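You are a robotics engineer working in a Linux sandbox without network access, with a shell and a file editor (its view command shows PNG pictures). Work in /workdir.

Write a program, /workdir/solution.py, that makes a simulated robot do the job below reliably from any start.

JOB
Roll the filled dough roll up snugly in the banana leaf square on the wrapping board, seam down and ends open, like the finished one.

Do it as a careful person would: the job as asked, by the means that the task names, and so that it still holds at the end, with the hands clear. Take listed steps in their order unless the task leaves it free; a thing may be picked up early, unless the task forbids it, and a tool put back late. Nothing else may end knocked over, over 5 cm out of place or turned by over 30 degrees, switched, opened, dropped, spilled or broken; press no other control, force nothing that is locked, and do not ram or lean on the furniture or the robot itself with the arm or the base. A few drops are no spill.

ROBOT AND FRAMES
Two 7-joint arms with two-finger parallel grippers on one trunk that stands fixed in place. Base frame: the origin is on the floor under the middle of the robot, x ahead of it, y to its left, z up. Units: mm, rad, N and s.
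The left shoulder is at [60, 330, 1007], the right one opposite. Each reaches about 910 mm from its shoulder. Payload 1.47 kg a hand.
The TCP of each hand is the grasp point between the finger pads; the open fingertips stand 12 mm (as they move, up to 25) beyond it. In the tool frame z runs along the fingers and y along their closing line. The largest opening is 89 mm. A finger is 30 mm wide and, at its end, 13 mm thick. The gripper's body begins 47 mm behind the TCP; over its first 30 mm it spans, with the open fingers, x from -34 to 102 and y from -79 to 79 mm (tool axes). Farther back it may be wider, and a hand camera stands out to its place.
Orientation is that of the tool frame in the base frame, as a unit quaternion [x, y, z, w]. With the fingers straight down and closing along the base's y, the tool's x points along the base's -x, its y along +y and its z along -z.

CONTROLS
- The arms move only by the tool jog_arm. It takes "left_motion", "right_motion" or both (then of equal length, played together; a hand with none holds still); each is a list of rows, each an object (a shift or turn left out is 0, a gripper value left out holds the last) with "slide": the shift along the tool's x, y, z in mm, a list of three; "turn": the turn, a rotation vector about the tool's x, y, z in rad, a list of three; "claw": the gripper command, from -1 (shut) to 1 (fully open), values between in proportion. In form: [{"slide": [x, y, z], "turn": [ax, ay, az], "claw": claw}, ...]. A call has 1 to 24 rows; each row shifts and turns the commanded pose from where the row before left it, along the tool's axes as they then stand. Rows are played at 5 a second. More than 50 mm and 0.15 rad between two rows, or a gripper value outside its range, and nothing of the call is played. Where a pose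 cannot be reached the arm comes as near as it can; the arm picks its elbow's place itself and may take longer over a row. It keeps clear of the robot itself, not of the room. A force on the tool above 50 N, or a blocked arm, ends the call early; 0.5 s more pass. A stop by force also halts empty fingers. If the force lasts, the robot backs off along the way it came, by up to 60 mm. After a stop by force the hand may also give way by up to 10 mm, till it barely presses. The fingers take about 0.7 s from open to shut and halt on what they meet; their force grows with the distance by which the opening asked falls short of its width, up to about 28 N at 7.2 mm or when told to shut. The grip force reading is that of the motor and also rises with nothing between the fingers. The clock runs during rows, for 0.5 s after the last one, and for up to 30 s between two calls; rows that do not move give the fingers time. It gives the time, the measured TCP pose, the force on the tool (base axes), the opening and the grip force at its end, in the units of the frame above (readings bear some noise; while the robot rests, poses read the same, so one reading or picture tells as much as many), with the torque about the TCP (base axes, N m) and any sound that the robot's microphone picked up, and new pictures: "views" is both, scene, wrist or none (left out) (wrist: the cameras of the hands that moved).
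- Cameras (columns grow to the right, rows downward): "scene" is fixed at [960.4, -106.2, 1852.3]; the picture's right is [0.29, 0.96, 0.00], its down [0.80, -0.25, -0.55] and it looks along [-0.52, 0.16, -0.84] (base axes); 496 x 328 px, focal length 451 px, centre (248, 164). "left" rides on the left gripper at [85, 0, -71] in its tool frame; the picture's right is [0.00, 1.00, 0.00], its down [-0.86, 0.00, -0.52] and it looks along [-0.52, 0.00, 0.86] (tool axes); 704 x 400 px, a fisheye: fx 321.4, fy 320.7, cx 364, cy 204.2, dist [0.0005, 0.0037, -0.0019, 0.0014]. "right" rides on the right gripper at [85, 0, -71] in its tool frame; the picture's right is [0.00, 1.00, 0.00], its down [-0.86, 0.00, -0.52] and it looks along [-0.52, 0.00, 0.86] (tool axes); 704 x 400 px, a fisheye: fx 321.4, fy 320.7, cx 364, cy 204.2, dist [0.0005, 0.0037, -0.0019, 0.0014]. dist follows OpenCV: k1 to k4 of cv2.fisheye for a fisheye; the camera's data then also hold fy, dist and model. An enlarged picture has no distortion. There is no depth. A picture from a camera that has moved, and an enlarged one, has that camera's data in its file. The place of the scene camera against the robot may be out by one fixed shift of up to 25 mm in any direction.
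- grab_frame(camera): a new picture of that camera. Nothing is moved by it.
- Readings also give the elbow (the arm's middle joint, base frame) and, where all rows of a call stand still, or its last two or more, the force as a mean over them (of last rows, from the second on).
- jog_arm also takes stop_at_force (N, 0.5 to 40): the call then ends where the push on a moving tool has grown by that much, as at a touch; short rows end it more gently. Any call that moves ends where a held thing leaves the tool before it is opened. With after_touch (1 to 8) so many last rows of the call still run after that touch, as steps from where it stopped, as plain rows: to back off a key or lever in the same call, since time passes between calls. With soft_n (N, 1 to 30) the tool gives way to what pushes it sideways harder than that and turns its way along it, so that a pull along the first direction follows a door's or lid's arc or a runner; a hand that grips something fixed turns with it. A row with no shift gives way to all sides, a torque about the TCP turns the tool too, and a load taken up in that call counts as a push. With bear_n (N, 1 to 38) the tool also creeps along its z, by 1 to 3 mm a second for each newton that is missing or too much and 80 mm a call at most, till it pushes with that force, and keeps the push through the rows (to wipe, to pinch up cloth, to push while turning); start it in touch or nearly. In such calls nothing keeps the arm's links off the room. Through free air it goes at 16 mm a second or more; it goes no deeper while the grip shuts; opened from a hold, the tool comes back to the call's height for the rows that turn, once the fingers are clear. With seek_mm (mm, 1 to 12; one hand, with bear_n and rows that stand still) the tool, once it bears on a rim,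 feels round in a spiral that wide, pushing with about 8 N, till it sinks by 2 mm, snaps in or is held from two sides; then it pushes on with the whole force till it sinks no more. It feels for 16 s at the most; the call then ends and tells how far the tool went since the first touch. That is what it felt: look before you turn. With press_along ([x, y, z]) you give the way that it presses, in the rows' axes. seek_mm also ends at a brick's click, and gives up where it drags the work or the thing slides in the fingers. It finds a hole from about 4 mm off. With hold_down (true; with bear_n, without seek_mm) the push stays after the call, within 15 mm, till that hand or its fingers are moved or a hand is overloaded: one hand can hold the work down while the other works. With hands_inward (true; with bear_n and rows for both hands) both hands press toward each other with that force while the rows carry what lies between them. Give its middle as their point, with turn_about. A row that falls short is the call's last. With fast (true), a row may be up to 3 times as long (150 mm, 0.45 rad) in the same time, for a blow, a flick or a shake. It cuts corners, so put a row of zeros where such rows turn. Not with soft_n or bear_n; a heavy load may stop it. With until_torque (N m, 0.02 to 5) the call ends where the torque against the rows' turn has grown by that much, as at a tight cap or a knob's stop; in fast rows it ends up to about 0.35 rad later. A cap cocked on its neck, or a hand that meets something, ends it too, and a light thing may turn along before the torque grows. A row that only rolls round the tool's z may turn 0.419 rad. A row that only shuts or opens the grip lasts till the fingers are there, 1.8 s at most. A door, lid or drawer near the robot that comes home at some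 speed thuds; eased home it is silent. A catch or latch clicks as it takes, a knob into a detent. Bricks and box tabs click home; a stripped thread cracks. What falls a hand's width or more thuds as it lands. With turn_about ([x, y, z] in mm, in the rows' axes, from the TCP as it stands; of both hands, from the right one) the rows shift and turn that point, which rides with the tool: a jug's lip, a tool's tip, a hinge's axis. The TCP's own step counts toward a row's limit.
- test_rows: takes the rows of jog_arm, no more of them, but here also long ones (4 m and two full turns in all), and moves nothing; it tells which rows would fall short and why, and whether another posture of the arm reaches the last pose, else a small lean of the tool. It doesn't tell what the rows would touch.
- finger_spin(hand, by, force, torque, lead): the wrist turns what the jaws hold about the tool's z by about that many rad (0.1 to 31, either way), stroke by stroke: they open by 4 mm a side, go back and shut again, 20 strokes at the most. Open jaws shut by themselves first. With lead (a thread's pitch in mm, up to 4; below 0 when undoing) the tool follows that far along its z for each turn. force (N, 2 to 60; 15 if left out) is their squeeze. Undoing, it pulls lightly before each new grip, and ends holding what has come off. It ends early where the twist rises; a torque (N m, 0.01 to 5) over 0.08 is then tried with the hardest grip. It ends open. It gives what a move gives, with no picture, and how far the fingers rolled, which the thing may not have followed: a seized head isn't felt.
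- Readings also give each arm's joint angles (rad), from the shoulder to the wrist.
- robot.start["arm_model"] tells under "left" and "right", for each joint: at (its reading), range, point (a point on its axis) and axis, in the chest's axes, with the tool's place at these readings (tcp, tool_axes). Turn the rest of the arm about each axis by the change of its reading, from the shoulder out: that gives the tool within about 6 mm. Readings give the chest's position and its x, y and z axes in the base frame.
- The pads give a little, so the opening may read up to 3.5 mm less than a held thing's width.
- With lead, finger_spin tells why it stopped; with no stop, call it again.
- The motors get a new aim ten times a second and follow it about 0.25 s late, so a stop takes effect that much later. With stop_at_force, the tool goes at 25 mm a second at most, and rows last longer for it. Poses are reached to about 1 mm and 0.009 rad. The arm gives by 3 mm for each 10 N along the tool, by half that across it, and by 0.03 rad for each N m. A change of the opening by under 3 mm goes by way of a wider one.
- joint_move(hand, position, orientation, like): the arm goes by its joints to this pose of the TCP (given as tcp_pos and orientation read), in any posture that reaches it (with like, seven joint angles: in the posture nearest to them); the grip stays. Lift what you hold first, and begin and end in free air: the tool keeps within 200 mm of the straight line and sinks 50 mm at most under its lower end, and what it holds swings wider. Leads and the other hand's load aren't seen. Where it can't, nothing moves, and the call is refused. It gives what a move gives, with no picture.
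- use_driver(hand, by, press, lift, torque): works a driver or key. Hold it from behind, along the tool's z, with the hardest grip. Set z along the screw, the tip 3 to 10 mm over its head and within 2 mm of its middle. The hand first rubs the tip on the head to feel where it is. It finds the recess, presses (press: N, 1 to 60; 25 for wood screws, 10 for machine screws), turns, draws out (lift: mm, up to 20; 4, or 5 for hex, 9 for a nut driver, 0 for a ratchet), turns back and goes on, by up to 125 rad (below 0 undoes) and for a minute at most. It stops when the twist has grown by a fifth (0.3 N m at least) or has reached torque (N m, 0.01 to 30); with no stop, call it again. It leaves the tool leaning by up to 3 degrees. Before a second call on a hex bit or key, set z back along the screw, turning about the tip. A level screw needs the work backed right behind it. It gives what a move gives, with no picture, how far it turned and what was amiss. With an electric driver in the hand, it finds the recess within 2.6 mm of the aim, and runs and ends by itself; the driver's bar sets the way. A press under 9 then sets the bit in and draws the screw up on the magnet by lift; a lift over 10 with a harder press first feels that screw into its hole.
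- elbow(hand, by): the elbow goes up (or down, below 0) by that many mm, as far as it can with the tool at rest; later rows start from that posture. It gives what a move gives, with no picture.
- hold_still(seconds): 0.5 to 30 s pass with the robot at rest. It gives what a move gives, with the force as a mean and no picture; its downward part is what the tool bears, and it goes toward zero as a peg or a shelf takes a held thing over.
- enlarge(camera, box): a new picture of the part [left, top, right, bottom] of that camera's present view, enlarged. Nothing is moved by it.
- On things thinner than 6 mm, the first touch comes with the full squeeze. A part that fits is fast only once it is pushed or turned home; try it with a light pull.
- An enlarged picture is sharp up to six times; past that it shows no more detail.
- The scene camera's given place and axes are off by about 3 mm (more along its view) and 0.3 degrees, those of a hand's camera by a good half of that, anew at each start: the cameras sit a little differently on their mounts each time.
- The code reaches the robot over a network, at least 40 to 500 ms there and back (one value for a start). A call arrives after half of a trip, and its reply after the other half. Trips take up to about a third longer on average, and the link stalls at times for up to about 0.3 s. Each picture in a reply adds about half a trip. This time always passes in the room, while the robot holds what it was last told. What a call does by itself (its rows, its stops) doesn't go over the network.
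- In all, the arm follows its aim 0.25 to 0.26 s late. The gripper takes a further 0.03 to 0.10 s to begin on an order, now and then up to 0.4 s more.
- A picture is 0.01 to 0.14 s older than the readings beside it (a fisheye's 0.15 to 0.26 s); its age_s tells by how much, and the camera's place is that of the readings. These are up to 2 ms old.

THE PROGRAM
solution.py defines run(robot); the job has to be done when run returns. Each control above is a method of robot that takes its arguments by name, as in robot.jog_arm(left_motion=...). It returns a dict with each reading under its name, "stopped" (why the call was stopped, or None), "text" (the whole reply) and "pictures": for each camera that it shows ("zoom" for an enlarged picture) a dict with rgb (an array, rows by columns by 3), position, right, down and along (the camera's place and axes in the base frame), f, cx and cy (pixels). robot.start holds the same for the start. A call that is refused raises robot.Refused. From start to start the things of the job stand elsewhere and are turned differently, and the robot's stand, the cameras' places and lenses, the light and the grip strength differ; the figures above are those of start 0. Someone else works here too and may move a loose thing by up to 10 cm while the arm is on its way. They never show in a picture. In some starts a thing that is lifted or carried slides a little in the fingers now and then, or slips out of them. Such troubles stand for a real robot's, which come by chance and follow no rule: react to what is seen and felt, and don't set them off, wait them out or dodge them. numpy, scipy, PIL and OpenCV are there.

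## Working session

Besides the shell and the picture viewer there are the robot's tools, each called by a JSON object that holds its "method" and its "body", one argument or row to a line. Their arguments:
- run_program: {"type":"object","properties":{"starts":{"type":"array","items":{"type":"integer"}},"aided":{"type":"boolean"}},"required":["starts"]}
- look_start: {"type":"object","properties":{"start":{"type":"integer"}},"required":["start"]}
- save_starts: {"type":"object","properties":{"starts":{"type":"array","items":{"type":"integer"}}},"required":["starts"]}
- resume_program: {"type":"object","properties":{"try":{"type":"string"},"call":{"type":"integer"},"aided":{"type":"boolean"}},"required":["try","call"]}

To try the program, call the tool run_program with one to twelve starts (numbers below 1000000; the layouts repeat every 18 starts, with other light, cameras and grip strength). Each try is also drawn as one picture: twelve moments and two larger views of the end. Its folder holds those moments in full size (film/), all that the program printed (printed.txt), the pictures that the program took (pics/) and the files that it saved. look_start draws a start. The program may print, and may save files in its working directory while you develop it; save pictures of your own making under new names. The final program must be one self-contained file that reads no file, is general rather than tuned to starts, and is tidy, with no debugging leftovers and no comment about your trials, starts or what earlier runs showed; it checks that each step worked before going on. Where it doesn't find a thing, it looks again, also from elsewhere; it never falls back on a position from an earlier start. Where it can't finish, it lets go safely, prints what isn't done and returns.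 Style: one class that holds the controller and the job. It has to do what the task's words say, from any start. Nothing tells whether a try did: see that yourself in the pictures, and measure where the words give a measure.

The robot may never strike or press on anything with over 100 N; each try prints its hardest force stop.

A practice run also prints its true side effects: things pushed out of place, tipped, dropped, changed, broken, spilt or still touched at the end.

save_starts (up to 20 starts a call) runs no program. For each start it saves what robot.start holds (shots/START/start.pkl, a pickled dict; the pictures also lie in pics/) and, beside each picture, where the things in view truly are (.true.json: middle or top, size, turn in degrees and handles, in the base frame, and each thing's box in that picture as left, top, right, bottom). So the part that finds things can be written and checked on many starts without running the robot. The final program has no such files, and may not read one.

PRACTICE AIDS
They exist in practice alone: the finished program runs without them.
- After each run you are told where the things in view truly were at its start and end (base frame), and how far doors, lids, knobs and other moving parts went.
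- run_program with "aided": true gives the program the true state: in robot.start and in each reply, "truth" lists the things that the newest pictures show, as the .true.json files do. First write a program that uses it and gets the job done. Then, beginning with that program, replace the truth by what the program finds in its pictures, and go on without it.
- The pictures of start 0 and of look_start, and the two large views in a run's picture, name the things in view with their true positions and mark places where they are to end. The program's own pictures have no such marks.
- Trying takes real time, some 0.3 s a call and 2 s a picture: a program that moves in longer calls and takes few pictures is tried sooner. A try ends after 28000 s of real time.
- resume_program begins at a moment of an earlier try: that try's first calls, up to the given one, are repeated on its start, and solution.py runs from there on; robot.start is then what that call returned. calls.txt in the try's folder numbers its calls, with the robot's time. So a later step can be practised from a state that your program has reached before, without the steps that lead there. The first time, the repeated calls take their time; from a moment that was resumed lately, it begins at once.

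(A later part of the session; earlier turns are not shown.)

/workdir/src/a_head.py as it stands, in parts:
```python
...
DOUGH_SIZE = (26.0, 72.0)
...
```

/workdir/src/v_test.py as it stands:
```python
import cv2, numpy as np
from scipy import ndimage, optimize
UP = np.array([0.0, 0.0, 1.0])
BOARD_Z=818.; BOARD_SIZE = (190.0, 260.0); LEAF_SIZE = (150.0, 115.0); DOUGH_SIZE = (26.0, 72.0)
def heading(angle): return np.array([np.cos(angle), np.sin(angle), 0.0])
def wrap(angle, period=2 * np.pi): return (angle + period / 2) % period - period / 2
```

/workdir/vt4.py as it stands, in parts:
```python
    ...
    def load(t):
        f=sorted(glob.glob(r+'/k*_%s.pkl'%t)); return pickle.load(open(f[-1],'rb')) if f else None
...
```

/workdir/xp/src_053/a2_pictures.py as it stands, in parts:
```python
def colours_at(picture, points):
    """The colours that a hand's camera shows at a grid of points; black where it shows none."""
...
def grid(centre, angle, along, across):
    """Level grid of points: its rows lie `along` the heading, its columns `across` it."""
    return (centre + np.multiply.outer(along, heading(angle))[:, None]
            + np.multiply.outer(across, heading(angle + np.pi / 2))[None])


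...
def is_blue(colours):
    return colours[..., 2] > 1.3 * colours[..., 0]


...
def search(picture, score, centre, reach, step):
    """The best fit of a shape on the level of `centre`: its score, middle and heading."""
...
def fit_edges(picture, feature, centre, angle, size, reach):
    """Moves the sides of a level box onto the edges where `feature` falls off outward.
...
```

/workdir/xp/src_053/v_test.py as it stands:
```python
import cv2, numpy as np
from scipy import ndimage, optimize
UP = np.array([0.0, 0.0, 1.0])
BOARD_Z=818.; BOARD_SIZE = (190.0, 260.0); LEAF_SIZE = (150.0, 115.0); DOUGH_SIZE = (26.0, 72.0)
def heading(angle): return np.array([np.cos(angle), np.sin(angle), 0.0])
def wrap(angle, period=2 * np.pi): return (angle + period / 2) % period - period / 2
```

{"method": "run_program", "body": {
  "starts": [0,6,10,7,14,13,1,5,8,11,12,17],
  "aided": true
}}

```text
start 0: the program ran to its end; ended at 217 s after 122 calls; force stops 0; side effects: leaf square is still touched; picture: runs/059_start0/film.png
truly, at the start (base frame, mm): banana leaf square middle [597.0, 21.0, 818.0]; filled dough roll middle [439.0, 258.0, 813.0], turned -118.0 degrees; blue saucer middle [428.0, 241.0, 808.0], turned 124.0 degrees; starch tub lid middle [658.0, 233.0, 897.0], turned 135.0 degrees; starch tub middle [658.0, 233.0, 850.0], turned 135.0 degrees; steel mixing bowl middle [580.0, 438.0, 845.0], turned 135.0 degrees; wrapping board middle [599.0, 23.0, 809.0], turned -45.0 degrees; bean tub lid middle [753.0, 350.0, 897.0], turned 135.0 degrees
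truly, at the end (base frame, mm): banana leaf square middle [589.0, 17.0, 829.0]; filled dough roll middle [586.0, 13.0, 827.0], turned 134.0 degrees; wrapping board middle [600.0, 24.0, 809.0], turned -45.0 degrees; starch tub middle [658.0, 233.0, 850.0], turned 135.0 degrees; starch tub lid middle [658.0, 233.0, 897.0], turned 135.0 degrees; blue saucer middle [428.0, 241.0, 808.0], turned 124.0 degrees; finished leaf roll middle [746.0, -166.0, 815.0], turned -53.0 degrees; white saucer middle [746.0, -166.0, 808.0], turned 135.0 degrees; bean tub middle [753.0, 350.0, 850.0], turned 135.0 degrees; bean tub lid middle [753.0, 350.0, 897.0], turned 135.0 degrees; steel mixing bowl middle [580.0, 438.0, 845.0], turned 135.0 degrees
variant {'V': 2, 'R_': 0, 'G': 1}
cal [-0.1 -0.2  0. ]
kept c 73.4 A 61.3 (-18 -54 -1) (86 -58 14) (-15 61 0) (87 57 9) top 28 D [72.9 -0.5  9. ] y0 t2
let    t193 (57 -57 10) (119 -54 7) (56 58 6) (115 60 8) top 21 D [75.7 -0.5  9. ] y1 t5
  tw 25.8 1.5 [1.2, 0.9, 8.4]
   hold? False 21.4 2.5 None t 217.3
SETBACK the fingers missed the roll

start 6: the program ran to its end; ended at 192 s after 108 calls; force stops 0; side effects: none; picture: runs/059_start6/film.png
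truly, at the start (base frame, mm): banana leaf square middle [628.0, -74.0, 818.0]; filled dough roll middle [356.0, 176.0, 808.0], turned -162.0 degrees; blue saucer middle [435.0, 74.0, 808.0], turned 135.0 degrees; wrapping board middle [630.0, -72.0, 809.0], turned -47.0 degrees; starch tub lid middle [693.0, 127.0, 897.0], turned 135.0 degrees; steel mixing bowl middle [615.0, 332.0, 845.0], turned 135.0 degrees; starch tub middle [693.0, 127.0, 850.0], turned 135.0 degrees; finished leaf roll middle [781.0, -272.0, 815.0], turned -53.0 degrees; white saucer middle [781.0, -272.0, 808.0], turned 135.0 degrees
truly, at the end (base frame, mm): banana leaf square middle [617.0, -86.0, 828.0]; filled dough roll middle [611.0, -90.0, 827.0], turned 132.0 degrees; wrapping board middle [630.0, -72.0, 809.0], turned -47.0 degrees; blue saucer middle [435.0, 74.0, 808.0], turned 135.0 degrees; starch tub lid middle [693.0, 127.0, 897.0], turned 135.0 degrees; starch tub middle [693.0, 127.0, 850.0], turned 135.0 degrees; finished leaf roll middle [781.0, -272.0, 815.0], turned -53.0 degrees; white saucer middle [781.0, -272.0, 808.0], turned 135.0 degrees; steel mixing bowl middle [615.0, 332.0, 845.0], turned 135.0 degrees; bean tub lid middle [788.0, 244.0, 897.0], turned 135.0 degrees; bean tub middle [788.0, 244.0, 850.0], turned 135.0 degrees
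variant {'V': 2, 'R_': 0, 'G': 2}
cal [-1.   0.3  0. ]
kept c 73.1 A 58.7 (-22 -56 -2) (87 -59 9) (-19 59 -1) (87 56 5) top 29 D [73.1  0.6  9. ] y2 t10
let    t161 (58 -58 10) (121 -51 0) (51 57 5) (111 64 4) top 20 D [73.1  0.6  9. ] y2 t9
  tw 24.7 3.1 [0.1, 0.0, 7.8]
grip   t190 (62 -58 13) (124 -56 0) (57 57 15) (124 58 0) top 27 D [76.  -0.7 10. ] y-1 t22
   hold? False 24.9 0.2 stopped in row 2 (right hand): the held thing left the tool; t 192.3
SETBACK the roll slipped from the fingers

start 10: the program ran to its end; ended at 250 s after 133 calls; force stops 0; side effects: none; picture: runs/059_start10/film.png
truly, at the start (base frame, mm): banana leaf square middle [435.0, -150.0, 818.0]; filled dough roll middle [384.0, 150.0, 813.0], turned 57.0 degrees; wrapping board middle [438.0, -150.0, 809.0], turned -106.0 degrees; blue saucer middle [406.0, 137.0, 808.0], turned 89.0 degrees; finished leaf roll middle [410.0, -395.0, 815.0], turned -98.0 degrees; starch tub lid middle [630.0, -50.0, 897.0], turned 90.0 degrees; white saucer middle [410.0, -395.0, 808.0], turned 90.0 degrees; starch tub middle [630.0, -50.0, 850.0], turned 90.0 degrees
truly, at the end (base frame, mm): banana leaf square middle [392.0, -142.0, 827.0]; filled dough roll middle [391.0, -140.0, 827.0], turned -104.0 degrees; wrapping board middle [438.0, -150.0, 809.0], turned -106.0 degrees; blue saucer middle [406.0, 137.0, 808.0], turned 89.0 degrees; starch tub lid middle [630.0, -50.0, 897.0], turned 90.0 degrees; starch tub middle [630.0, -50.0, 850.0], turned 90.0 degrees; finished leaf roll middle [410.0, -395.0, 815.0], turned -98.0 degrees; white saucer middle [410.0, -395.0, 808.0], turned 90.0 degrees; bean tub lid middle [780.0, -35.0, 897.0], turned 90.0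 degrees; bean tub middle [780.0, -35.0, 850.0], turned 90.0 degrees
variant {'V': 2, 'R_': 0, 'G': 3}
cal [-0.3  0.5  0. ]
kept c 73.2 A 59.6 (-19 -59 -1) (85 -62 13) (-17 56 -1) (88 53 4) top 33 D [74.2 -1.1  9. ] y0 t8
let    t153 (57 -60 15) (121 -55 6) (52 54 4) (113 59 5) top 22 D [74.2 -1.1  9. ] y2 t8
  tw 27.4 4.4 [0.3, 0.1, 4.1]
grip   t189 (60 -60 9) (123 -53 26) (59 55 10) (122 58 1) top 26 D [73.3 -1.4  9. ] y1 t11
roll t207 c 48.0 w 44 (29 -61 7) (80 -53 6) (22 49 1) (60 56 15) top 21 D [49.5 -2.2  9. ] y2 t6
roll t249 c 48.0 w 44 (30 -62 7) (79 -54 6) (21 49 1) (60 56 14) top 21 D [48.5 -2.4  9. ] y2 t5
DONE

start 7: the program ran to its end; ended at 204 s after 128 calls; force stops 0; side effects: none; picture: runs/059_start7/film.png
truly, at the start (base frame, mm): banana leaf square middle [615.0, -92.0, 818.0]; filled dough roll middle [498.0, 108.0, 813.0], turned 114.0 degrees; blue saucer middle [455.0, 86.0, 808.0], turned 137.0 degrees; starch tub lid middle [693.0, 127.0, 897.0], turned 135.0 degrees; steel mixing bowl middle [615.0, 332.0, 845.0], turned 135.0 degrees; wrapping board middle [617.0, -90.0, 809.0], turned -42.0 degrees; starch tub middle [693.0, 127.0, 850.0], turned 135.0 degrees; bean tub lid middle [788.0, 244.0, 897.0], turned 135.0 degrees; bean tub middle [788.0, 244.0, 850.0], turned 135.0 degrees
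truly, at the end (base frame, mm): banana leaf square middle [612.0, -110.0, 829.0]; wrapping board middle [617.0, -90.0, 809.0], turned -42.0 degrees; blue saucer middle [455.0, 86.0, 808.0], turned 137.0 degrees; starch tub lid middle [693.0, 127.0, 897.0], turned 135.0 degrees; finished leaf roll middle [781.0, -272.0, 815.0], turned -53.0 degrees; white saucer middle [781.0, -272.0, 808.0], turned 135.0 degrees; starch tub middle [693.0, 127.0, 850.0], turned 135.0 degrees; steel mixing bowl middle [615.0, 332.0, 845.0], turned 135.0 degrees; bean tub lid middle [788.0, 244.0, 897.0], turned 135.0 degrees; bean tub middle [788.0, 244.0, 850.0], turned 135.0 degrees
variant {'V': 2, 'R_': 1, 'G': 1}
cal [-0.6 -0.4 -0. ]
nudged
   hold? False 21.9 0.1 stopped in row 11 (right hand): the held thing left the tool t 52.0
The dough is not in the hand; looking for it again.
kept c 73.6 A 55.3 (-25 -59 -3) (84 -63 8) (-21 57 -2) (91 52 5) top 33 D [73.5 -3.8  9. ] y0 t1
let    t175 (57 -62 13) (125 -61 2) (57 53 8) (124 54 0) top 22 D [73.5 -3.8  9. ] y0 t1
  tw 26.6 1.6 [1.0, 1.1, 3.3]
grip   t203 (58 -61 13) (121 -65 0) (59 53 12) (130 50 0) top 26 D [75.5 -4.7 10. ] y-1 t28
   hold? False 21.7 0.0 stopped in row 2 (right hand): the held thing left the tool; t 204.4
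SETBACK the roll slipped from the fingers

start 14: the program ran to its end; ended at 211 s after 109 calls; force stops 0; side effects: none; picture: runs/059_start14/film.png
truly, at the start (base frame, mm): banana leaf square middle [666.0, -33.0, 818.0]; filled dough roll middle [390.0, 218.0, 808.0], turned -123.0 degrees; blue saucer middle [441.0, 132.0, 808.0], turned 121.0 degrees; steel mixing bowl middle [651.0, 368.0, 845.0], turned 135.0 degrees; starch tub lid middle [728.0, 163.0, 897.0], turned 135.0 degrees; starch tub middle [728.0, 163.0, 850.0], turned 135.0 degrees
truly, at the end (base frame, mm): banana leaf square middle [650.0, -48.0, 829.0]; wrapping board middle [668.0, -32.0, 809.0], turned -52.0 degrees; blue saucer middle [444.0, 140.0, 808.0], turned 131.0 degrees; starch tub lid middle [728.0, 163.0, 897.0], turned 135.0 degrees; starch tub middle [728.0, 163.0, 850.0], turned 135.0 degrees; finished leaf roll middle [817.0, -237.0, 815.0], turned -53.0 degrees; white saucer middle [817.0, -237.0, 808.0], turned 135.0 degrees; steel mixing bowl middle [651.0, 368.0, 845.0], turned 135.0 degrees; bean tub lid middle [824.0, 279.0, 897.0], turned 135.0 degrees; bean tub middle [824.0, 279.0, 850.0], turned 135.0 degrees
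variant {'V': 2, 'R_': 1, 'G': 2}
cal [-1.1  0.8 -0. ]
   hold? True 25.4 7.7 stopped in row 1 (right hand): the held thing left the tool; t 111.8
kept c 70.9 A 62.5 (-20 -57 -2) (84 -60 5) (-16 58 -1) (88 54 5) top 31 D [72.3 -2.3  9. ] y0 t2
let    t177 (59 -59 10) (123 -49 4) (52 56 10) (110 65 8) top 21 D [72.3 -2.3  9. ] y0 t3
  tw 26.1 2.2 [2.4, 1.0, 6.3]
grip   t208 (59 -57 19) (121 -52 0) (52 56 5) (116 63 0) top 26 D [74.5 -2.7 10. ] y-3 t22
   hold? False 21.6 0.1 stopped in row 2 (right hand): the held thing left the tool; t 210.8
SETBACK the roll slipped from the fingers

start 13: the program ran to its end; ended at 318 s after 158 calls; force stops 0; side effects: none; picture: runs/059_start13/film.png
truly, at the start (base frame, mm): banana leaf square middle [607.0, -158.0, 818.0]; filled dough roll middle [445.0, 24.0, 813.0], turned 174.0 degrees; blue saucer middle [440.0, 69.0, 808.0], turned 112.0 degrees; starch tub lid middle [693.0, 57.0, 897.0], turned 135.0 degrees; steel mixing bowl middle [615.0, 262.0, 845.0], turned 135.0 degrees; starch tub middle [693.0, 57.0, 850.0], turned 135.0 degrees; wrapping board middle [609.0, -156.0, 809.0], turned -51.0 degrees
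truly, at the end (base frame, mm): banana leaf square middle [576.0, -187.0, 827.0]; filled dough roll middle [576.0, -186.0, 827.0], turned 129.0 degrees; wrapping board middle [609.0, -156.0, 809.0], turned -51.0 degrees; blue saucer middle [440.0, 69.0, 808.0], turned 112.0 degrees; starch tub lid middle [693.0, 57.0, 897.0], turned 135.0 degrees; starch tub middle [693.0, 57.0, 850.0], turned 135.0 degrees; finished leaf roll middle [781.0, -343.0, 815.0], turned -53.0 degrees; white saucer middle [781.0, -343.0, 808.0], turned 135.0 degrees; steel mixing bowl middle [615.0, 262.0, 845.0], turned 135.0 degrees; bean tub lid middle [788.0, 173.0, 897.0], turned 135.0 degrees; bean tub middle [788.0, 173.0, 850.0], turned 135.0 degrees
variant {'V': 2, 'R_': 1, 'G': 3}
cal [-0.6  0.   0. ]
nudged
kept c 74.0 A 54.5 (-23 -58 -2) (87 -59 12) (-23 57 -2) (88 56 6) top 32 D [73.9 -0.5  9. ] y1 t4
let    t206 (59 -59 12) (125 -58 0) (57 57 11) (125 58 0) top 21 D [73.9 -0.5  9. ] y1 t4
  tw 27.3 1.2 [0.9, -0.4, 2.4]
grip   t251 (61 -61 6) (127 -61 0) (62 54 16) (128 54 0) top 21 D [74.2 -3.3 10. ] y0 t23
roll t273 c 49.0 w 30 (30 -59 0) (64 -62 6) (33 56 0) (66 56 6) top 23 D [51.4 -2.9  9. ] y0 t11
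roll t316 c 49.0 w 30 (30 -59 0) (65 -61 7) (33 56 0) (67 55 6) top 23 D [51.4 -2.9  9. ] y0 t9
DONE

start 1: the program ran to its end; ended at 8 s after 4 calls; force stops 0; side effects: none; picture: runs/059_start1/film.png
truly, at the start (base frame, mm): banana leaf square middle [646.0, 17.0, 818.0]; filled dough roll middle [462.0, 147.0, 813.0], turned 34.0 degrees; blue saucer middle [463.0, 186.0, 808.0], turned 139.0 degrees; wrapping board middle [648.0, 19.0, 809.0], turned -41.0 degrees; starch tub lid middle [728.0, 233.0, 897.0], turned 135.0 degrees; steel mixing bowl middle [651.0, 438.0, 845.0], turned 135.0 degrees; starch tub middle [728.0, 233.0, 850.0], turned 135.0 degrees; finished leaf roll middle [817.0, -166.0, 815.0], turned -53.0 degrees; white saucer middle [817.0, -166.0, 808.0], turned 135.0 degrees
truly, at the end (base frame, mm): banana leaf square middle [646.0, 17.0, 818.0]; filled dough roll middle [462.0, 147.0, 813.0], turned 34.0 degrees; wrapping board middle [648.0, 19.0, 809.0], turned -41.0 degrees; blue saucer middle [463.0, 186.0, 808.0], turned 139.0 degrees
variant {'V': 1, 'R_': 1, 'G': 1}
   refused it found no way there; nothing moved
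SETBACK no way right

start 5: the program ran to its end; ended at 53 s after 24 calls; force stops 0; side effects: none; picture: runs/059_start5/film.png
truly, at the start (base frame, mm): banana leaf square middle [652.0, -128.0, 818.0]; filled dough roll middle [389.0, -14.0, 808.0], turned -65.0 degrees; blue saucer middle [470.0, 39.0, 808.0], turned 135.0 degrees; starch tub lid middle [728.0, 92.0, 897.0], turned 135.0 degrees; steel mixing bowl middle [651.0, 297.0, 845.0], turned 135.0 degrees; starch tub middle [728.0, 92.0, 850.0], turned 135.0 degrees
truly, at the end (base frame, mm): banana leaf square middle [652.0, -128.0, 818.0]; filled dough roll middle [389.0, -14.0, 808.0], turned -65.0 degrees; finished leaf roll middle [817.0, -308.0, 815.0], turned -53.0 degrees; white saucer middle [817.0, -308.0, 808.0], turned 135.0 degrees; wrapping board middle [654.0, -125.0, 809.0], turned -38.0 degrees; starch tub lid middle [728.0, 92.0, 897.0], turned 135.0 degrees; starch tub middle [728.0, 92.0, 850.0], turned 135.0 degrees; banana leaf middle [1112.0, -285.0, 808.0]; blue saucer middle [470.0, 39.0, 808.0], turned 135.0 degrees; banana leaf middle [1126.0, -267.0, 801.0]; bean tub lid middle [824.0, 209.0, 897.0], turned 135.0 degrees; bean tub middle [824.0, 209.0, 850.0], turned 135.0 degrees
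variant {'V': 1, 'R_': 1, 'G': 2}
cal [ 0.3 -0.3  0. ]
   REACH right [-112.   45.   54.] [0.164, 1.094, 0.017, 0.372, -0.017, 1.674, -1.829] look_from
   REACH right [-111.   44.   53.] [0.162, 1.093, 0.019, 0.377, -0.017, 1.667, -1.831] look_from
SETBACK the right hand was stopped: out of reach

start 8: the program ran to its end; ended at 274 s after 136 calls; force stops 0; side effects: none; picture: runs/059_start8/film.png
truly, at the start (base frame, mm): banana leaf square middle [445.0, -141.0, 818.0]; filled dough roll middle [481.0, 163.0, 813.0], turned -176.0 degrees; wrapping board middle [448.0, -142.0, 809.0], turned -94.0 degrees; blue saucer middle [494.0, 120.0, 808.0], turned 111.0 degrees; finished leaf roll middle [410.0, -395.0, 815.0], turned -98.0 degrees; white saucer middle [410.0, -395.0, 808.0], turned 90.0 degrees; starch tub lid middle [630.0, -50.0, 897.0], turned 90.0 degrees; starch tub middle [630.0, -50.0, 850.0], turned 90.0 degrees
truly, at the end (base frame, mm): banana leaf square middle [427.0, -140.0, 828.0]; wrapping board middle [447.0, -142.0, 809.0], turned -94.0 degrees; blue saucer middle [494.0, 120.0, 808.0], turned 111.0 degrees; starch tub lid middle [630.0, -50.0, 897.0], turned 90.0 degrees; starch tub middle [630.0, -50.0, 850.0], turned 90.0 degrees; finished leaf roll middle [410.0, -395.0, 815.0], turned -98.0 degrees; white saucer middle [410.0, -395.0, 808.0], turned 90.0 degrees; steel mixing bowl middle [720.0, 150.0, 845.0], turned 90.0 degrees; bean tub lid middle [780.0, -35.0, 897.0], turned 90.0 degrees; bean tub middle [780.0, -35.0, 850.0], turned 90.0 degrees
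variant {'V': 1, 'R_': 1, 'G': 3}
cal [-1.   0.8  0. ]
nudged
kept c 69.5 A 59.0 (-24 -56 -3) (85 -59 10) (-21 58 -2) (84 56 5) top 29 D [69.9 -2.1  9. ] y2 t9
let    t224 (52 -58 13) (114 -55 3) (48 57 7) (108 60 3) top 20 D [69.9 -2.1  9. ] y3 t9
  tw 25.4 1.4 [0.9, 0.6, 5.9]
grip   t272 (57 -58 17) (116 -59 0) (55 56 11) (122 55 0) top 24 D [71. -3. 10.] y-2 t29
   hold? False 24.6 0.1 stopped in row 2 (right hand): the held thing left the tool; t 274.1
SETBACK the roll slipped from the fingers

start 11: the program ran to its end; ended at 174 s after 108 calls; force stops 0; side effects: none; picture: runs/059_start11/film.png
truly, at the start (base frame, mm): banana leaf square middle [629.0, -87.0, 818.0]; filled dough roll middle [487.0, 124.0, 813.0], turned -126.0 degrees; blue saucer middle [479.0, 155.0, 808.0], turned 153.0 degrees; starch tub lid middle [693.0, 127.0, 897.0], turned 135.0 degrees; steel mixing bowl middle [615.0, 332.0, 845.0], turned 135.0 degrees; starch tub middle [693.0, 127.0, 850.0], turned 135.0 degrees; bean tub lid middle [788.0, 244.0, 897.0], turned 135.0 degrees; wrapping board middle [631.0, -85.0, 809.0], turned -44.0 degrees; bean tub middle [788.0, 244.0, 850.0], turned 135.0 degrees
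truly, at the end (base frame, mm): banana leaf square middle [615.0, -100.0, 829.0]; wrapping board middle [631.0, -85.0, 809.0], turned -44.0 degrees; blue saucer middle [479.0, 155.0, 808.0], turned 153.0 degrees; starch tub lid middle [693.0, 127.0, 897.0], turned 135.0 degrees; starch tub middle [693.0, 127.0, 850.0], turned 135.0 degrees; finished leaf roll middle [781.0, -272.0, 815.0], turned -53.0 degrees; white saucer middle [781.0, -272.0, 808.0], turned 135.0 degrees; steel mixing bowl middle [615.0, 332.0, 845.0], turned 135.0 degrees; bean tub lid middle [788.0, 244.0, 897.0], turned 135.0 degrees; bean tub middle [788.0, 244.0, 850.0], turned 135.0 degrees
variant {'V': 1, 'R_': 0, 'G': 1}
cal [-2.4  0.4 -0. ]
kept c 76.0 A 54.7 (-21 -58 -2) (89 -59 6) (-20 57 -1) (91 56 4) top 31 D [76.1  1.1  9. ] y1 t1
let    t150 (57 -58 16) (121 -56 1) (53 57 12) (117 59 0) top 20 D [76.8  0.3  9. ] y1 t2
  tw 25.0 2.2 [0.3, 0.1, 5.8]
grip   t172 (66 -58 19) (123 -58 0) (55 55 11) (128 56 0) top 31 D [78.9 -0.4  9. ] y-1 t20
   hold? False 25.2 0.1 stopped in row 2 (right hand): the held thing left the tool; t 174.2
SETBACK the roll slipped from the fingers

start 12: the program ran to its end; ended at 41 s after 20 calls; force stops 0; side effects: dough roll is still touched; picture: runs/059_start12/film.png
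truly, at the start (base frame, mm): banana leaf square middle [590.0, -64.0, 818.0]; filled dough roll middle [419.0, 151.0, 813.0], turned -136.0 degrees; steel mixing bowl middle [580.0, 368.0, 845.0], turned 135.0 degrees; starch tub lid middle [658.0, 163.0, 897.0], turned 135.0 degrees; starch tub middle [658.0, 163.0, 850.0], turned 135.0 degrees; blue saucer middle [388.0, 143.0, 808.0], turned 127.0 degrees; bean tub lid middle [753.0, 279.0, 897.0], turned 135.0 degrees; bean tub middle [753.0, 279.0, 850.0], turned 135.0 degrees; soup spoon middle [725.0, 456.0, 809.0], turned 139.0 degrees; wrapping board middle [592.0, -61.0, 809.0], turned -43.0 degrees
truly, at the end (base frame, mm): banana leaf square middle [590.0, -64.0, 818.0]; filled dough roll middle [408.0, 146.0, 815.0], turned -147.0 degrees; blue saucer middle [390.0, 143.0, 807.0], turned 127.0 degrees; starch tub middle [658.0, 163.0, 850.0], turned 135.0 degrees; starch tub lid middle [658.0, 163.0, 897.0], turned 135.0 degrees; steel mixing bowl middle [580.0, 368.0, 845.0], turned 135.0 degrees; wrapping board middle [592.0, -61.0, 809.0], turned -43.0 degrees; bean tub middle [753.0, 279.0, 850.0], turned 135.0 degrees; bean tub lid middle [753.0, 279.0, 897.0], turned 135.0 degrees; soup spoon middle [725.0, 456.0, 809.0], turned 139.0 degrees
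variant {'V': 1, 'R_': 0, 'G': 2}
cal [-3.2  1.5  0. ]
SETBACK the right hand was stopped: stopped in row 2 (right hand): the held thing left the tool; the commanded pose is now the measured one

start 17: the program ran to its end; ended at 277 s after 140 calls; force stops 0; side effects: none; picture: runs/059_start17/film.png
truly, at the start (base frame, mm): banana leaf square middle [532.0, -34.0, 818.0]; filled dough roll middle [369.0, 200.0, 813.0], turned -43.0 degrees; wrapping board middle [534.0, -32.0, 809.0], turned -45.0 degrees; blue saucer middle [369.0, 200.0, 808.0], turned 137.0 degrees; finished leaf roll middle [710.0, -202.0, 815.0], turned -53.0 degrees; white saucer middle [711.0, -202.0, 808.0], turned 135.0 degrees; starch tub lid middle [622.0, 198.0, 897.0], turned 135.0 degrees; starch tub middle [622.0, 198.0, 850.0], turned 135.0 degrees; steel mixing bowl middle [544.0, 403.0, 845.0], turned 135.0 degrees
truly, at the end (base frame, mm): banana leaf square middle [508.0, -62.0, 827.0]; filled dough roll middle [505.0, -66.0, 827.0], turned 137.0 degrees; wrapping board middle [534.0, -32.0, 809.0], turned -45.0 degrees; blue saucer middle [369.0, 200.0, 808.0], turned 137.0 degrees; finished leaf roll middle [710.0, -202.0, 815.0], turned -53.0 degrees; white saucer middle [711.0, -202.0, 808.0], turned 135.0 degrees; starch tub lid middle [622.0, 198.0, 897.0], turned 135.0 degrees; starch tub middle [622.0, 198.0, 850.0], turned 135.0 degrees; steel mixing bowl middle [544.0, 403.0, 845.0], turned 135.0 degrees; bean tub lid middle [718.0, 315.0, 897.0], turned 135.0 degrees; bean tub middle [718.0, 315.0, 850.0], turned 135.0 degrees
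variant {'V': 1, 'R_': 0, 'G': 3}
cal [0.2 0.  0. ]
kept c 73.0 A 57.9 (-21 -59 -2) (87 -60 10) (-19 56 -1) (87 55 10) top 33 D [72.9 -2.6  9. ] y1 t10
let    t163 (58 -60 15) (123 -56 15) (49 55 9) (115 58 5) top 23 D [75.7 -2.5  9. ] y2 t5
  tw 26.8 1.3 [1.6, 2.4, 10.5]
grip   t214 (63 -61 16) (121 -61 1) (59 53 16) (125 54 5) top 30 D [73.6 -4.7 13. ] y0 t22
roll t235 c 55.5 w 37 (39 -61 13) (70 -63 5) (34 54 8) (75 55 4) top 26 D [51.  -4.8  9. ] y2 t2
roll t276 c 56.0 w 37 (39 -60 12) (70 -63 4) (34 54 8) (76 56 4) top 25 D [51.7 -4.1  9. ] y2 t2
DONE
```

```bash
cd /workdir; python3 pv.py '059_start[0678],059_start1[01347]' let,left,hump,grip,see_roll,roll; ls runs/059_start5 runs/059_start12; cat runs/059_start1/calls.txt
```

```text
runs/059_start12:
calls.txt
film
film.png
k00_wide_views.pkl
k01_calibrate.pkl
k02_calibrate.pkl
k03_survey.pkl
k04_locate_dough.pkl
k05_locate_dough.pkl
pics
printed.txt
solution.py

runs/059_start5:
calls.txt
film
film.png
k00_wide_views.pkl
k01_calibrate.pkl
k02_calibrate.pkl
k03_survey.pkl
k04_locate_dough.pkl
k05_locate_dough.pkl
k06_wide_views.pkl
k07_locate_dough.pkl
k08_wide_views.pkl
pics
printed.txt
solution.py
1 2.5 s jog_arm
2 4.0 s jog_arm
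3 4.3 s grab_frame
```

View /workdir/m.png

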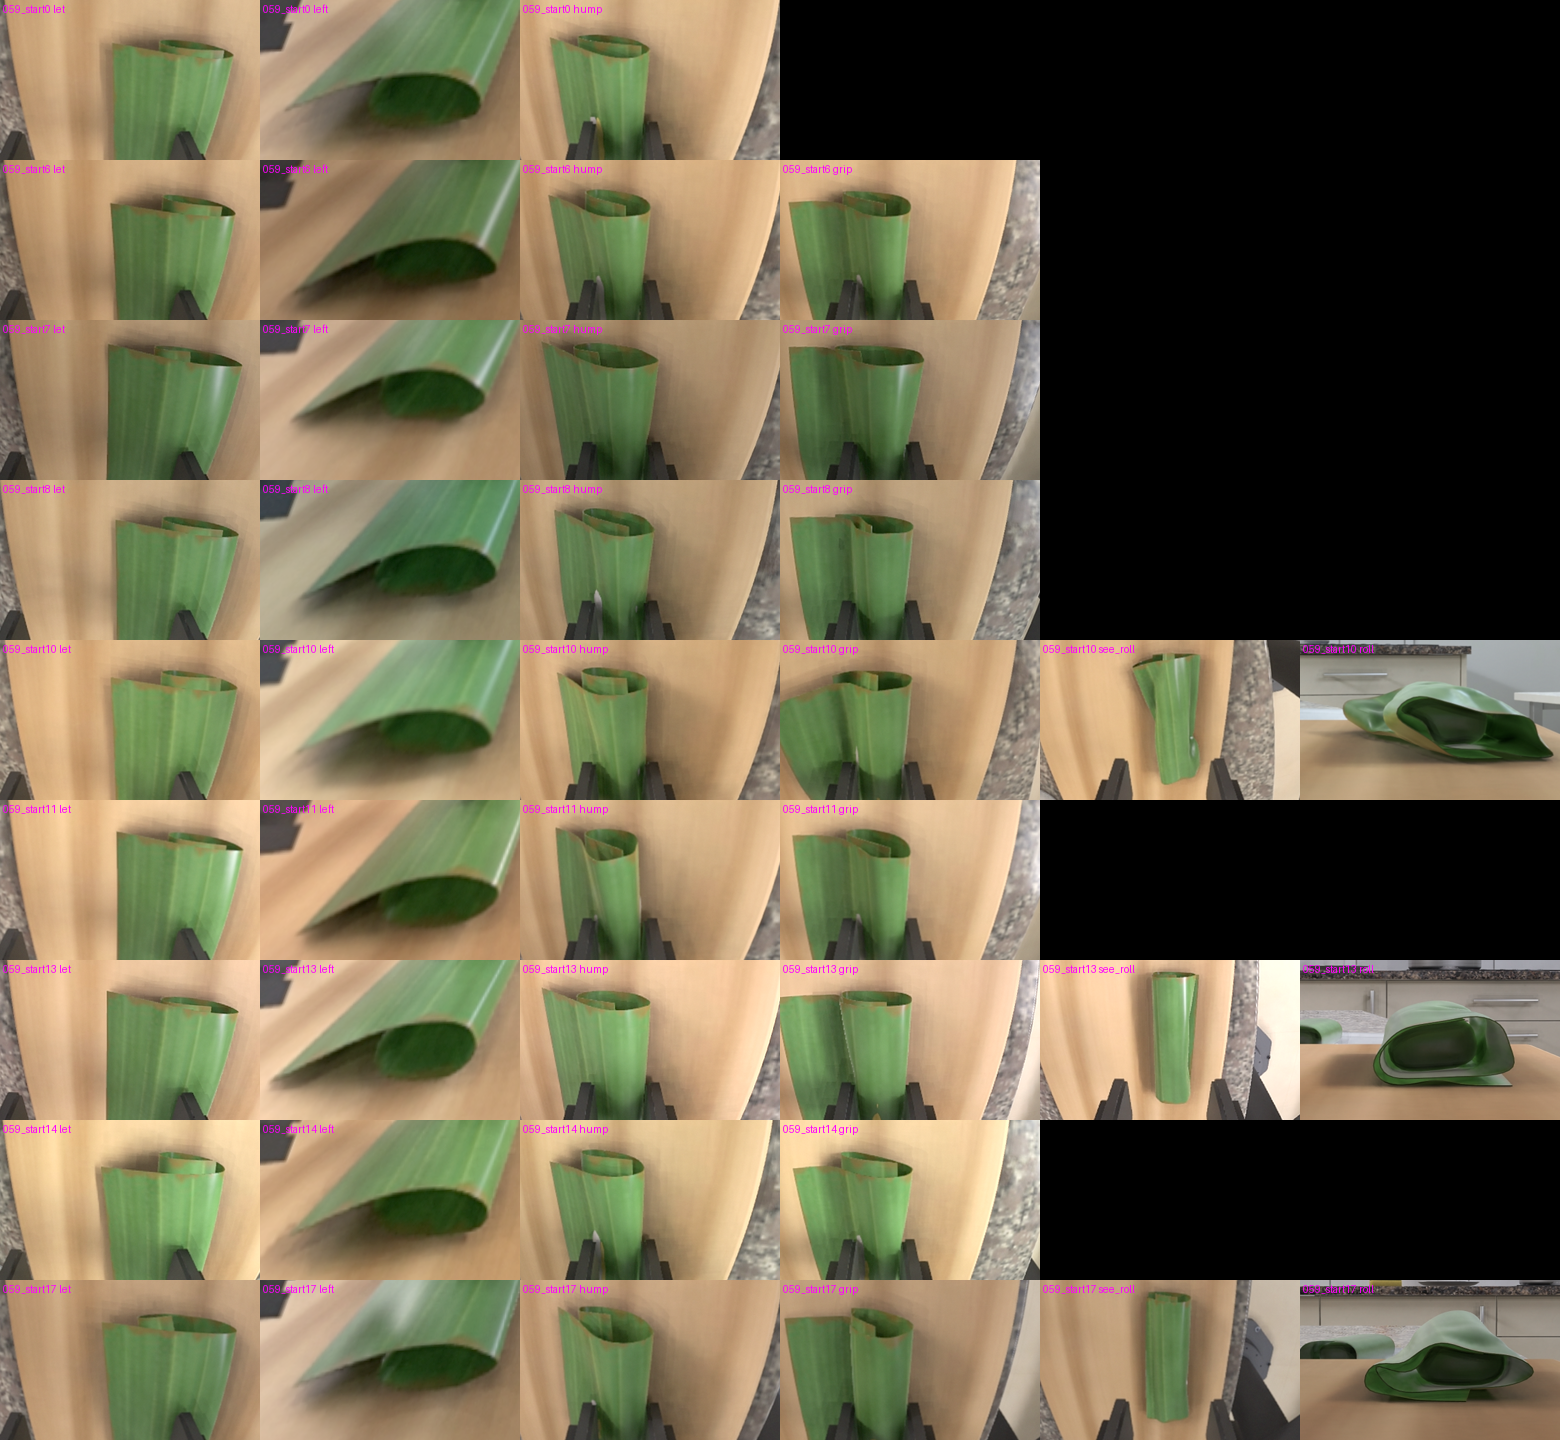

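```bash
cd /workdir; cat > t2.py <<'E'
import pickle,glob,numpy as np,sys
from PIL import Image,ImageDraw
exec(open('src/v_test.py').read()+open('src/a2_pictures.py').read())
fs=sum([sorted(glob.glob(p)) for p in sys.argv[1:]],[])
N=Image.new('RGB',(528*3,300*-(-len(fs)//3)))
for i,f in enumerate(fs):
    d=pickle.load(open(f,'rb')); im=Image.fromarray(d['pic']['rgb']).resize((528,300)); ImageDraw.Draw(im).text((3,3),f[5:],fill=(255,0,255)); N.paste(im,(i%3*528,i//3*300))
N.save('m.png')
E
python3 t2.py 'runs/059_start5/k0[0345678]*' 'runs/059_start12/k0[45]*'; cat src/v_test.py; cat vt3.py | head -30
```

```text
import cv2, numpy as np
from scipy import ndimage, optimize
UP = np.array([0.0, 0.0, 1.0])
BOARD_Z=818.; BOARD_SIZE = (190.0, 260.0); LEAF_SIZE = (150.0, 115.0); DOUGH_SIZE = (26.0, 72.0)
def heading(angle): return np.array([np.cos(angle), np.sin(angle), 0.0])
def wrap(angle, period=2 * np.pi): return (angle + period / 2) % period - period / 2
import glob,pickle,json,time,sys
exec(open('src/v_test.py').read()+open('src/a2_pictures.py').read())
np.set_printoptions(linewidth=200,precision=1,suppress=True)
d=pickle.load(open('shots/0/start.pkl','rb')); print([j['range'] for j in d['arm_model']['right']['joints']] if 'joints' in d['arm_model']['right'] else d['arm_model']['right'])
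for r in sorted(glob.glob('runs/05[23]*')):
    s=r[5:]; g=None
    for t in ('turned','opened','kept','let','plate','set','later'):
        f=sorted(glob.glob(r+'/k*_%s.pkl'%t))
        if not f: continue
        d=pickle.load(open(f[-1],'rb')); e=heading(d['yaw']); T=d['truth']
        if g is None: g=(d['tcp'][0]-d['origin'])@e; s+=' tcp %.1f'%g
        if 'filled dough roll' in T: s+=' %s %.1f'%(t,(T['filled dough roll']['centre']-d['origin'])@e-(g if t not in('set','later') else 53))
    print(s)
print('carry')
for f in sorted(glob.glob('runs/05[23]*/k*_carry.pkl')):
    d=pickle.load(open(f,'rb')); p=d['pic']; T=d['truth']; yaw=d['yaw']
    c=np.array([*d['tcp'][0][:2],818.]); loc=lambda x:np.array([x@heading(yaw),x@heading(yaw+np.pi/2)])
    L=search(p,leaf_score,c,130,3); Lf=fit_edges(p,greenness,L[1],L[2],LEAF_SIZE,10)
    C=np.array(T['banana leaf square']['corners']); e=max([C[1]-C[0]+C[2]-C[3],C[2]-C[1]+C[3]-C[0]],key=np.linalg.norm)
    print(f[5:],'%.2f'%L[0],loc(L[1]-C.mean(0)),loc(Lf[0]-C.mean(0)),np.degrees(wrap(Lf[1]-np.arctan2(e[1],e[0]),np.pi)).round(1),Lf[2])
```

View /workdir/m.png

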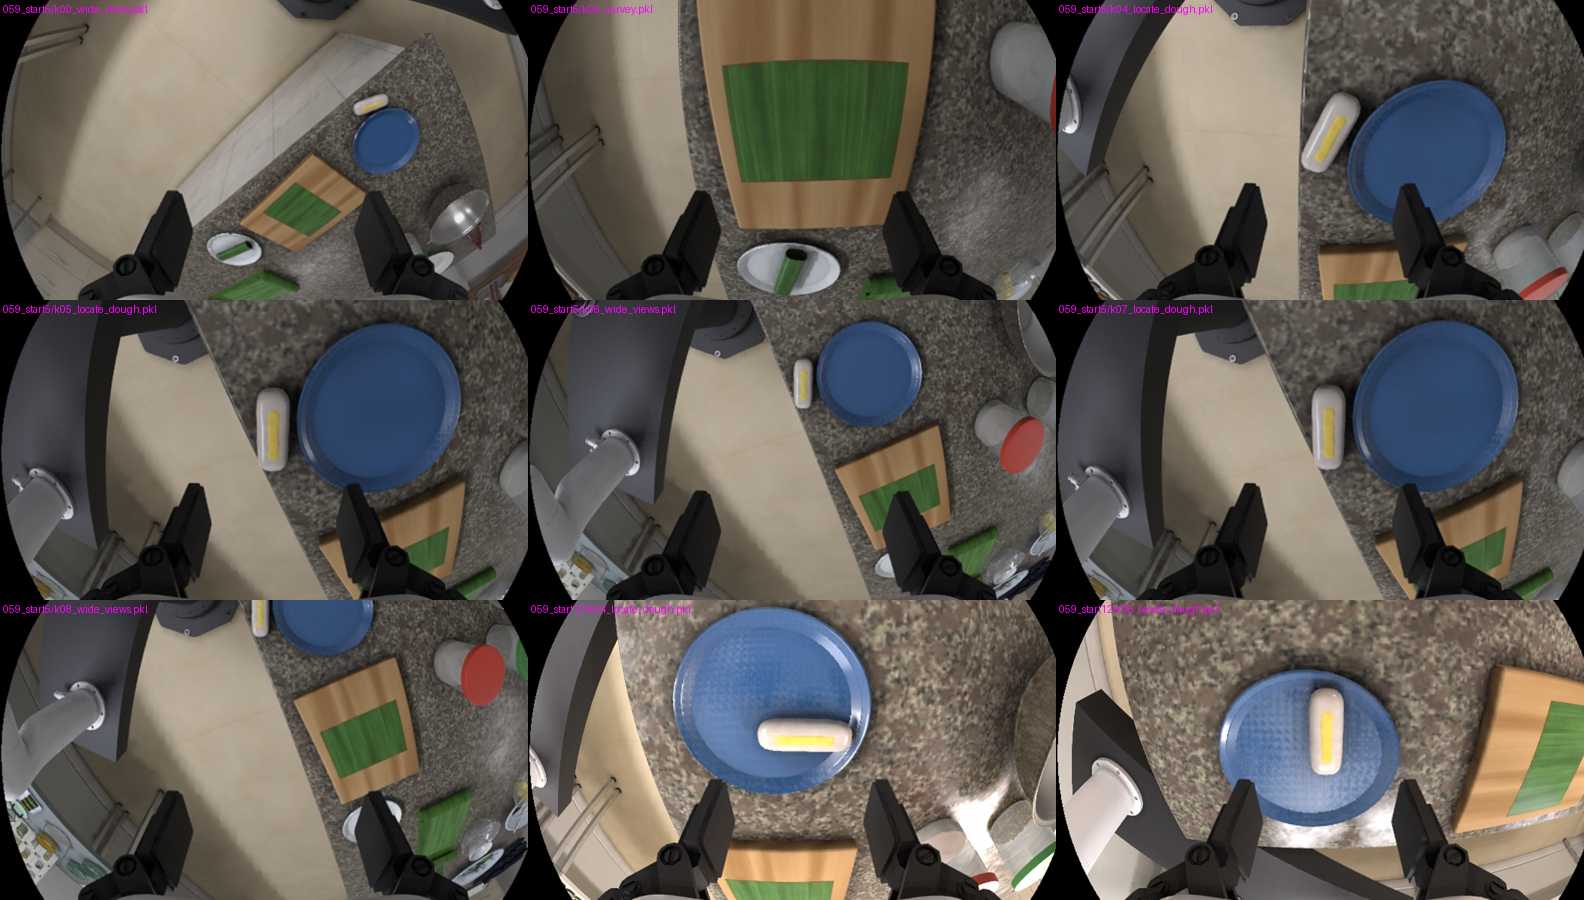

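```bash
cd /workdir; cat > t3.py <<'E'
import pickle,glob,numpy as np,sys
np.set_printoptions(precision=1,suppress=True)
exec(open('src/v_test.py').read()+open('src/a2_pictures.py').read())
for f in sum([sorted(glob.glob(p)) for p in sys.argv[1:]],[]):
    d=pickle.load(open(f,'rb')); t=d['truth'].get('filled dough roll'); wide='wide' in f
    c=np.array([550,0,818.]) if wide else np.array([*d['tcp'][0][:2],818.])
    s=search(d['pic'],dough_score,c,520 if wide else 130,3 if wide else 2)
    out=''
    if t and not wide:
        z=t['centre'][2]; ray=s[1]-d['pic']['position']; ce=s[1]+ray*(z-818)/ray[2]; r=fit_edges(d['pic'],whiteness,ce,s[2],DOUGH_SIZE,6)
        sides=grid(r[0]-UP*5,r[1],[-36,36],np.arange(-15,16)); out=(r[0]-t['centre'],np.degrees(wrap(r[1]-np.radians(t['yaw']+90),np.pi)).round(1),r[2],is_blue(colours_at(d['pic'],sides)).mean(1))
    print(f[5:],'%.2f'%s[0],s[1],t and t['centre'],out)
E
python3 t3.py 'runs/059_start5/k0[045678]*' 'runs/059_start12/k0[45]*'; tail -8 runs/059_start12/calls.txt
```

```text
059_start5/k00_wide_views.pkl 1.08 [389.3 -19.8 818. ] [389.0, -14.0, 808.0] 
059_start5/k04_locate_dough.pkl 0.91 [385.9 -10.3 818. ] [389.0, -14.0, 808.0] (array([ 0.7, -1.9,  0. ]), np.float64(-0.6), array([25.2, 70.9]), array([0., 1.]))
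059_start5/k05_locate_dough.pkl 0.58 [388.2  -8.4 818. ] [389.0, -14.0, 808.0] (array([ 0.3, -2. ,  0. ]), np.float64(-0.7), array([24.2, 71.6]), array([0., 1.]))
059_start5/k06_wide_views.pkl 0.90 [388.2 -10.3 818. ] [389.0, -14.0, 808.0] 
059_start5/k07_locate_dough.pkl 0.56 [387.4  -9.3 818. ] [389.0, -14.0, 808.0] (array([ 0.3, -2.3,  0. ]), np.float64(-0.3), array([24.1, 70.4]), array([0., 1.]))
059_start5/k08_wide_views.pkl 0.91 [ 844.9 -249.6  818. ] [389.0, -14.0, 808.0] 
059_start12/k04_locate_dough.pkl 1.76 [418.8 148.4 818. ] [419.0, 151.0, 813.0] (array([ 1.7, -0.6,  0. ]), np.float64(0.2), array([28.1, 72. ]), array([1., 1.]))
059_start12/k05_locate_dough.pkl 1.12 [418.8 148.5 818. ] [419.0, 151.0, 813.0] (array([ 0.3, -1.4,  0. ]), np.float64(-0.1), array([25.5, 73.2]), array([1., 1.]))
13 29.1 s jog_arm
14 29.3 s grab_frame
15 33.8 s jog_arm
16 34.0 s grab_frame
17 35.9 s jog_arm
18 37.0 s jog_arm
19 38.7 s jog_arm
20 40.6 s jog_arm
```

View /workdir/runs/059_start12/film.png

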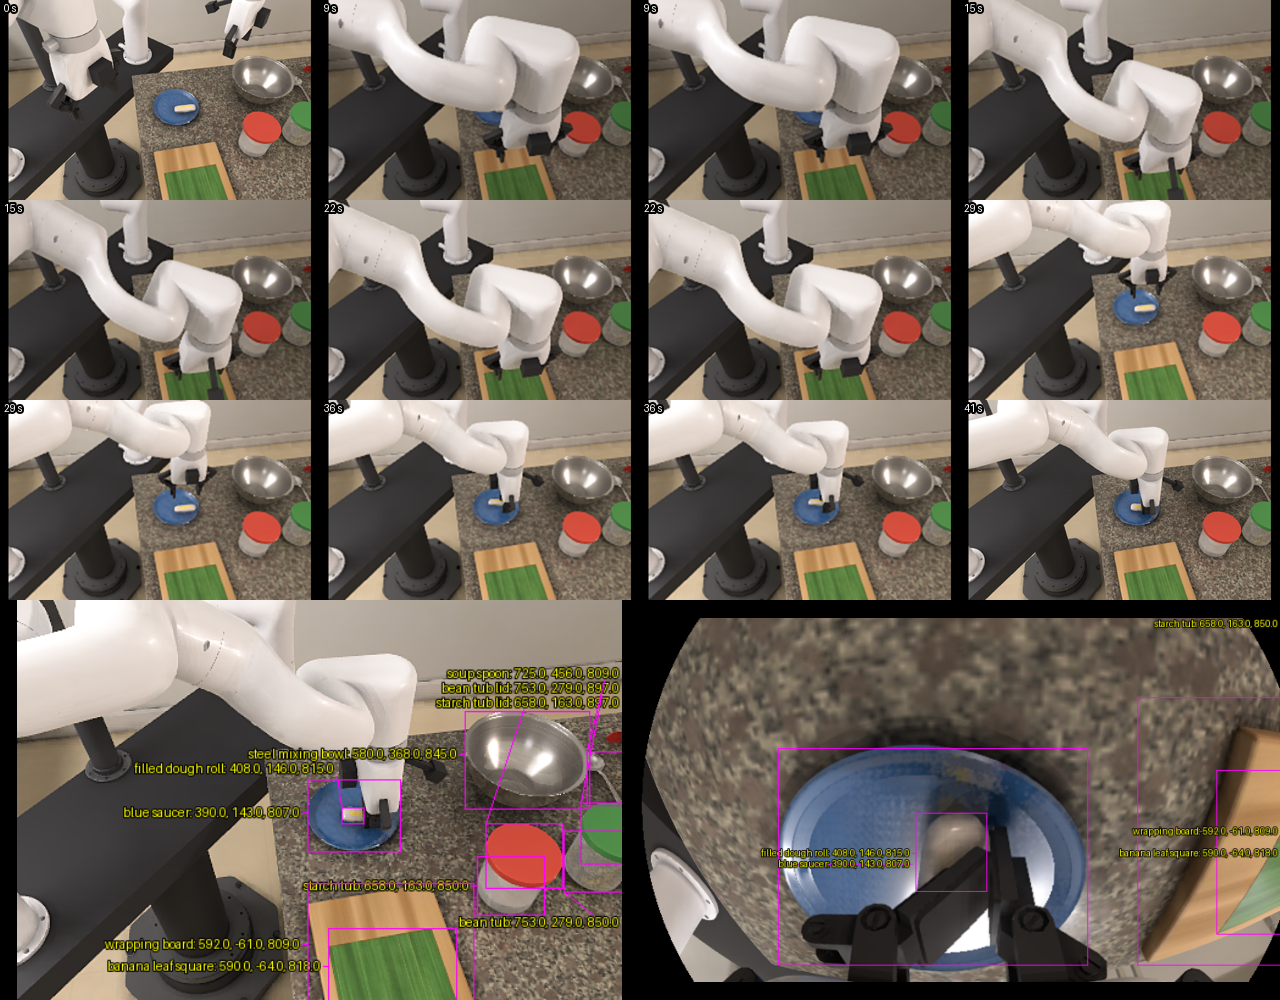

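```bash
cd /workdir; ls runs/059_start12/film runs/059_start12/pics; python3 - <<'E'
import pickle,json
d=pickle.load(open('runs/059_start12/k05_locate_dough.pkl','rb'))
print(d['truth']['blue saucer']); print(d['truth']['filled dough roll']); print(d['tcp'])
from PIL import Image
import glob
f=sorted(glob.glob('runs/059_start12/film/*'))
im=[Image.open(x).convert('RGB') for x in f[-3:]]
print([i.size for i in im])
N=Image.new('RGB',(sum(i.width for i in im),max(i.height for i in im))); x=0
for i in im: N.paste(i,(x,0)); x+=i.width
N.save('m.png')
E
```

```text
runs/059_start12/film:
00_0s.png
01_9s.png
02_9s.png
03_15s.png
04_15s.png
05_22s.png
06_22s.png
07_29s.png
08_29s.png
09_36s.png
10_36s.png
11_41s.png

runs/059_start12/pics:
000_left.json
000_left.png
000_right.json
000_right.png
000_scene.json
000_scene.png
003_right.json
003_right.png
009_right.json
009_right.png
013_right.json
013_right.png
015_right.json
015_right.png
018_right.json
018_right.png
020_right.json
020_right.png
{'name': 'blue saucer', 'centre': [388.0, 143.0, 808.0], 'size': [156.0, 156.0, 15.0], 'yaw': 127.0, 'tilt': 0, 'foot_top_z': [800.0, 815.0]}
{'name': 'filled dough roll', 'centre': [419.0, 151.0, 813.0], 'size': [72.0, 26.0, 17.0], 'yaw': -136.0, 'tilt': 3, 'foot_top_z': [804.0, 823.0]}
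(array([420.1, 150. , 907.6]), array([[ 0.71433341,  0.69980467,  0.0010956 ],
       [ 0.69980067, -0.71433341,  0.00260706],
       [ 0.00260706, -0.0010956 , -0.999996  ]]))
[(640, 400), (640, 400), (640, 400)]
```

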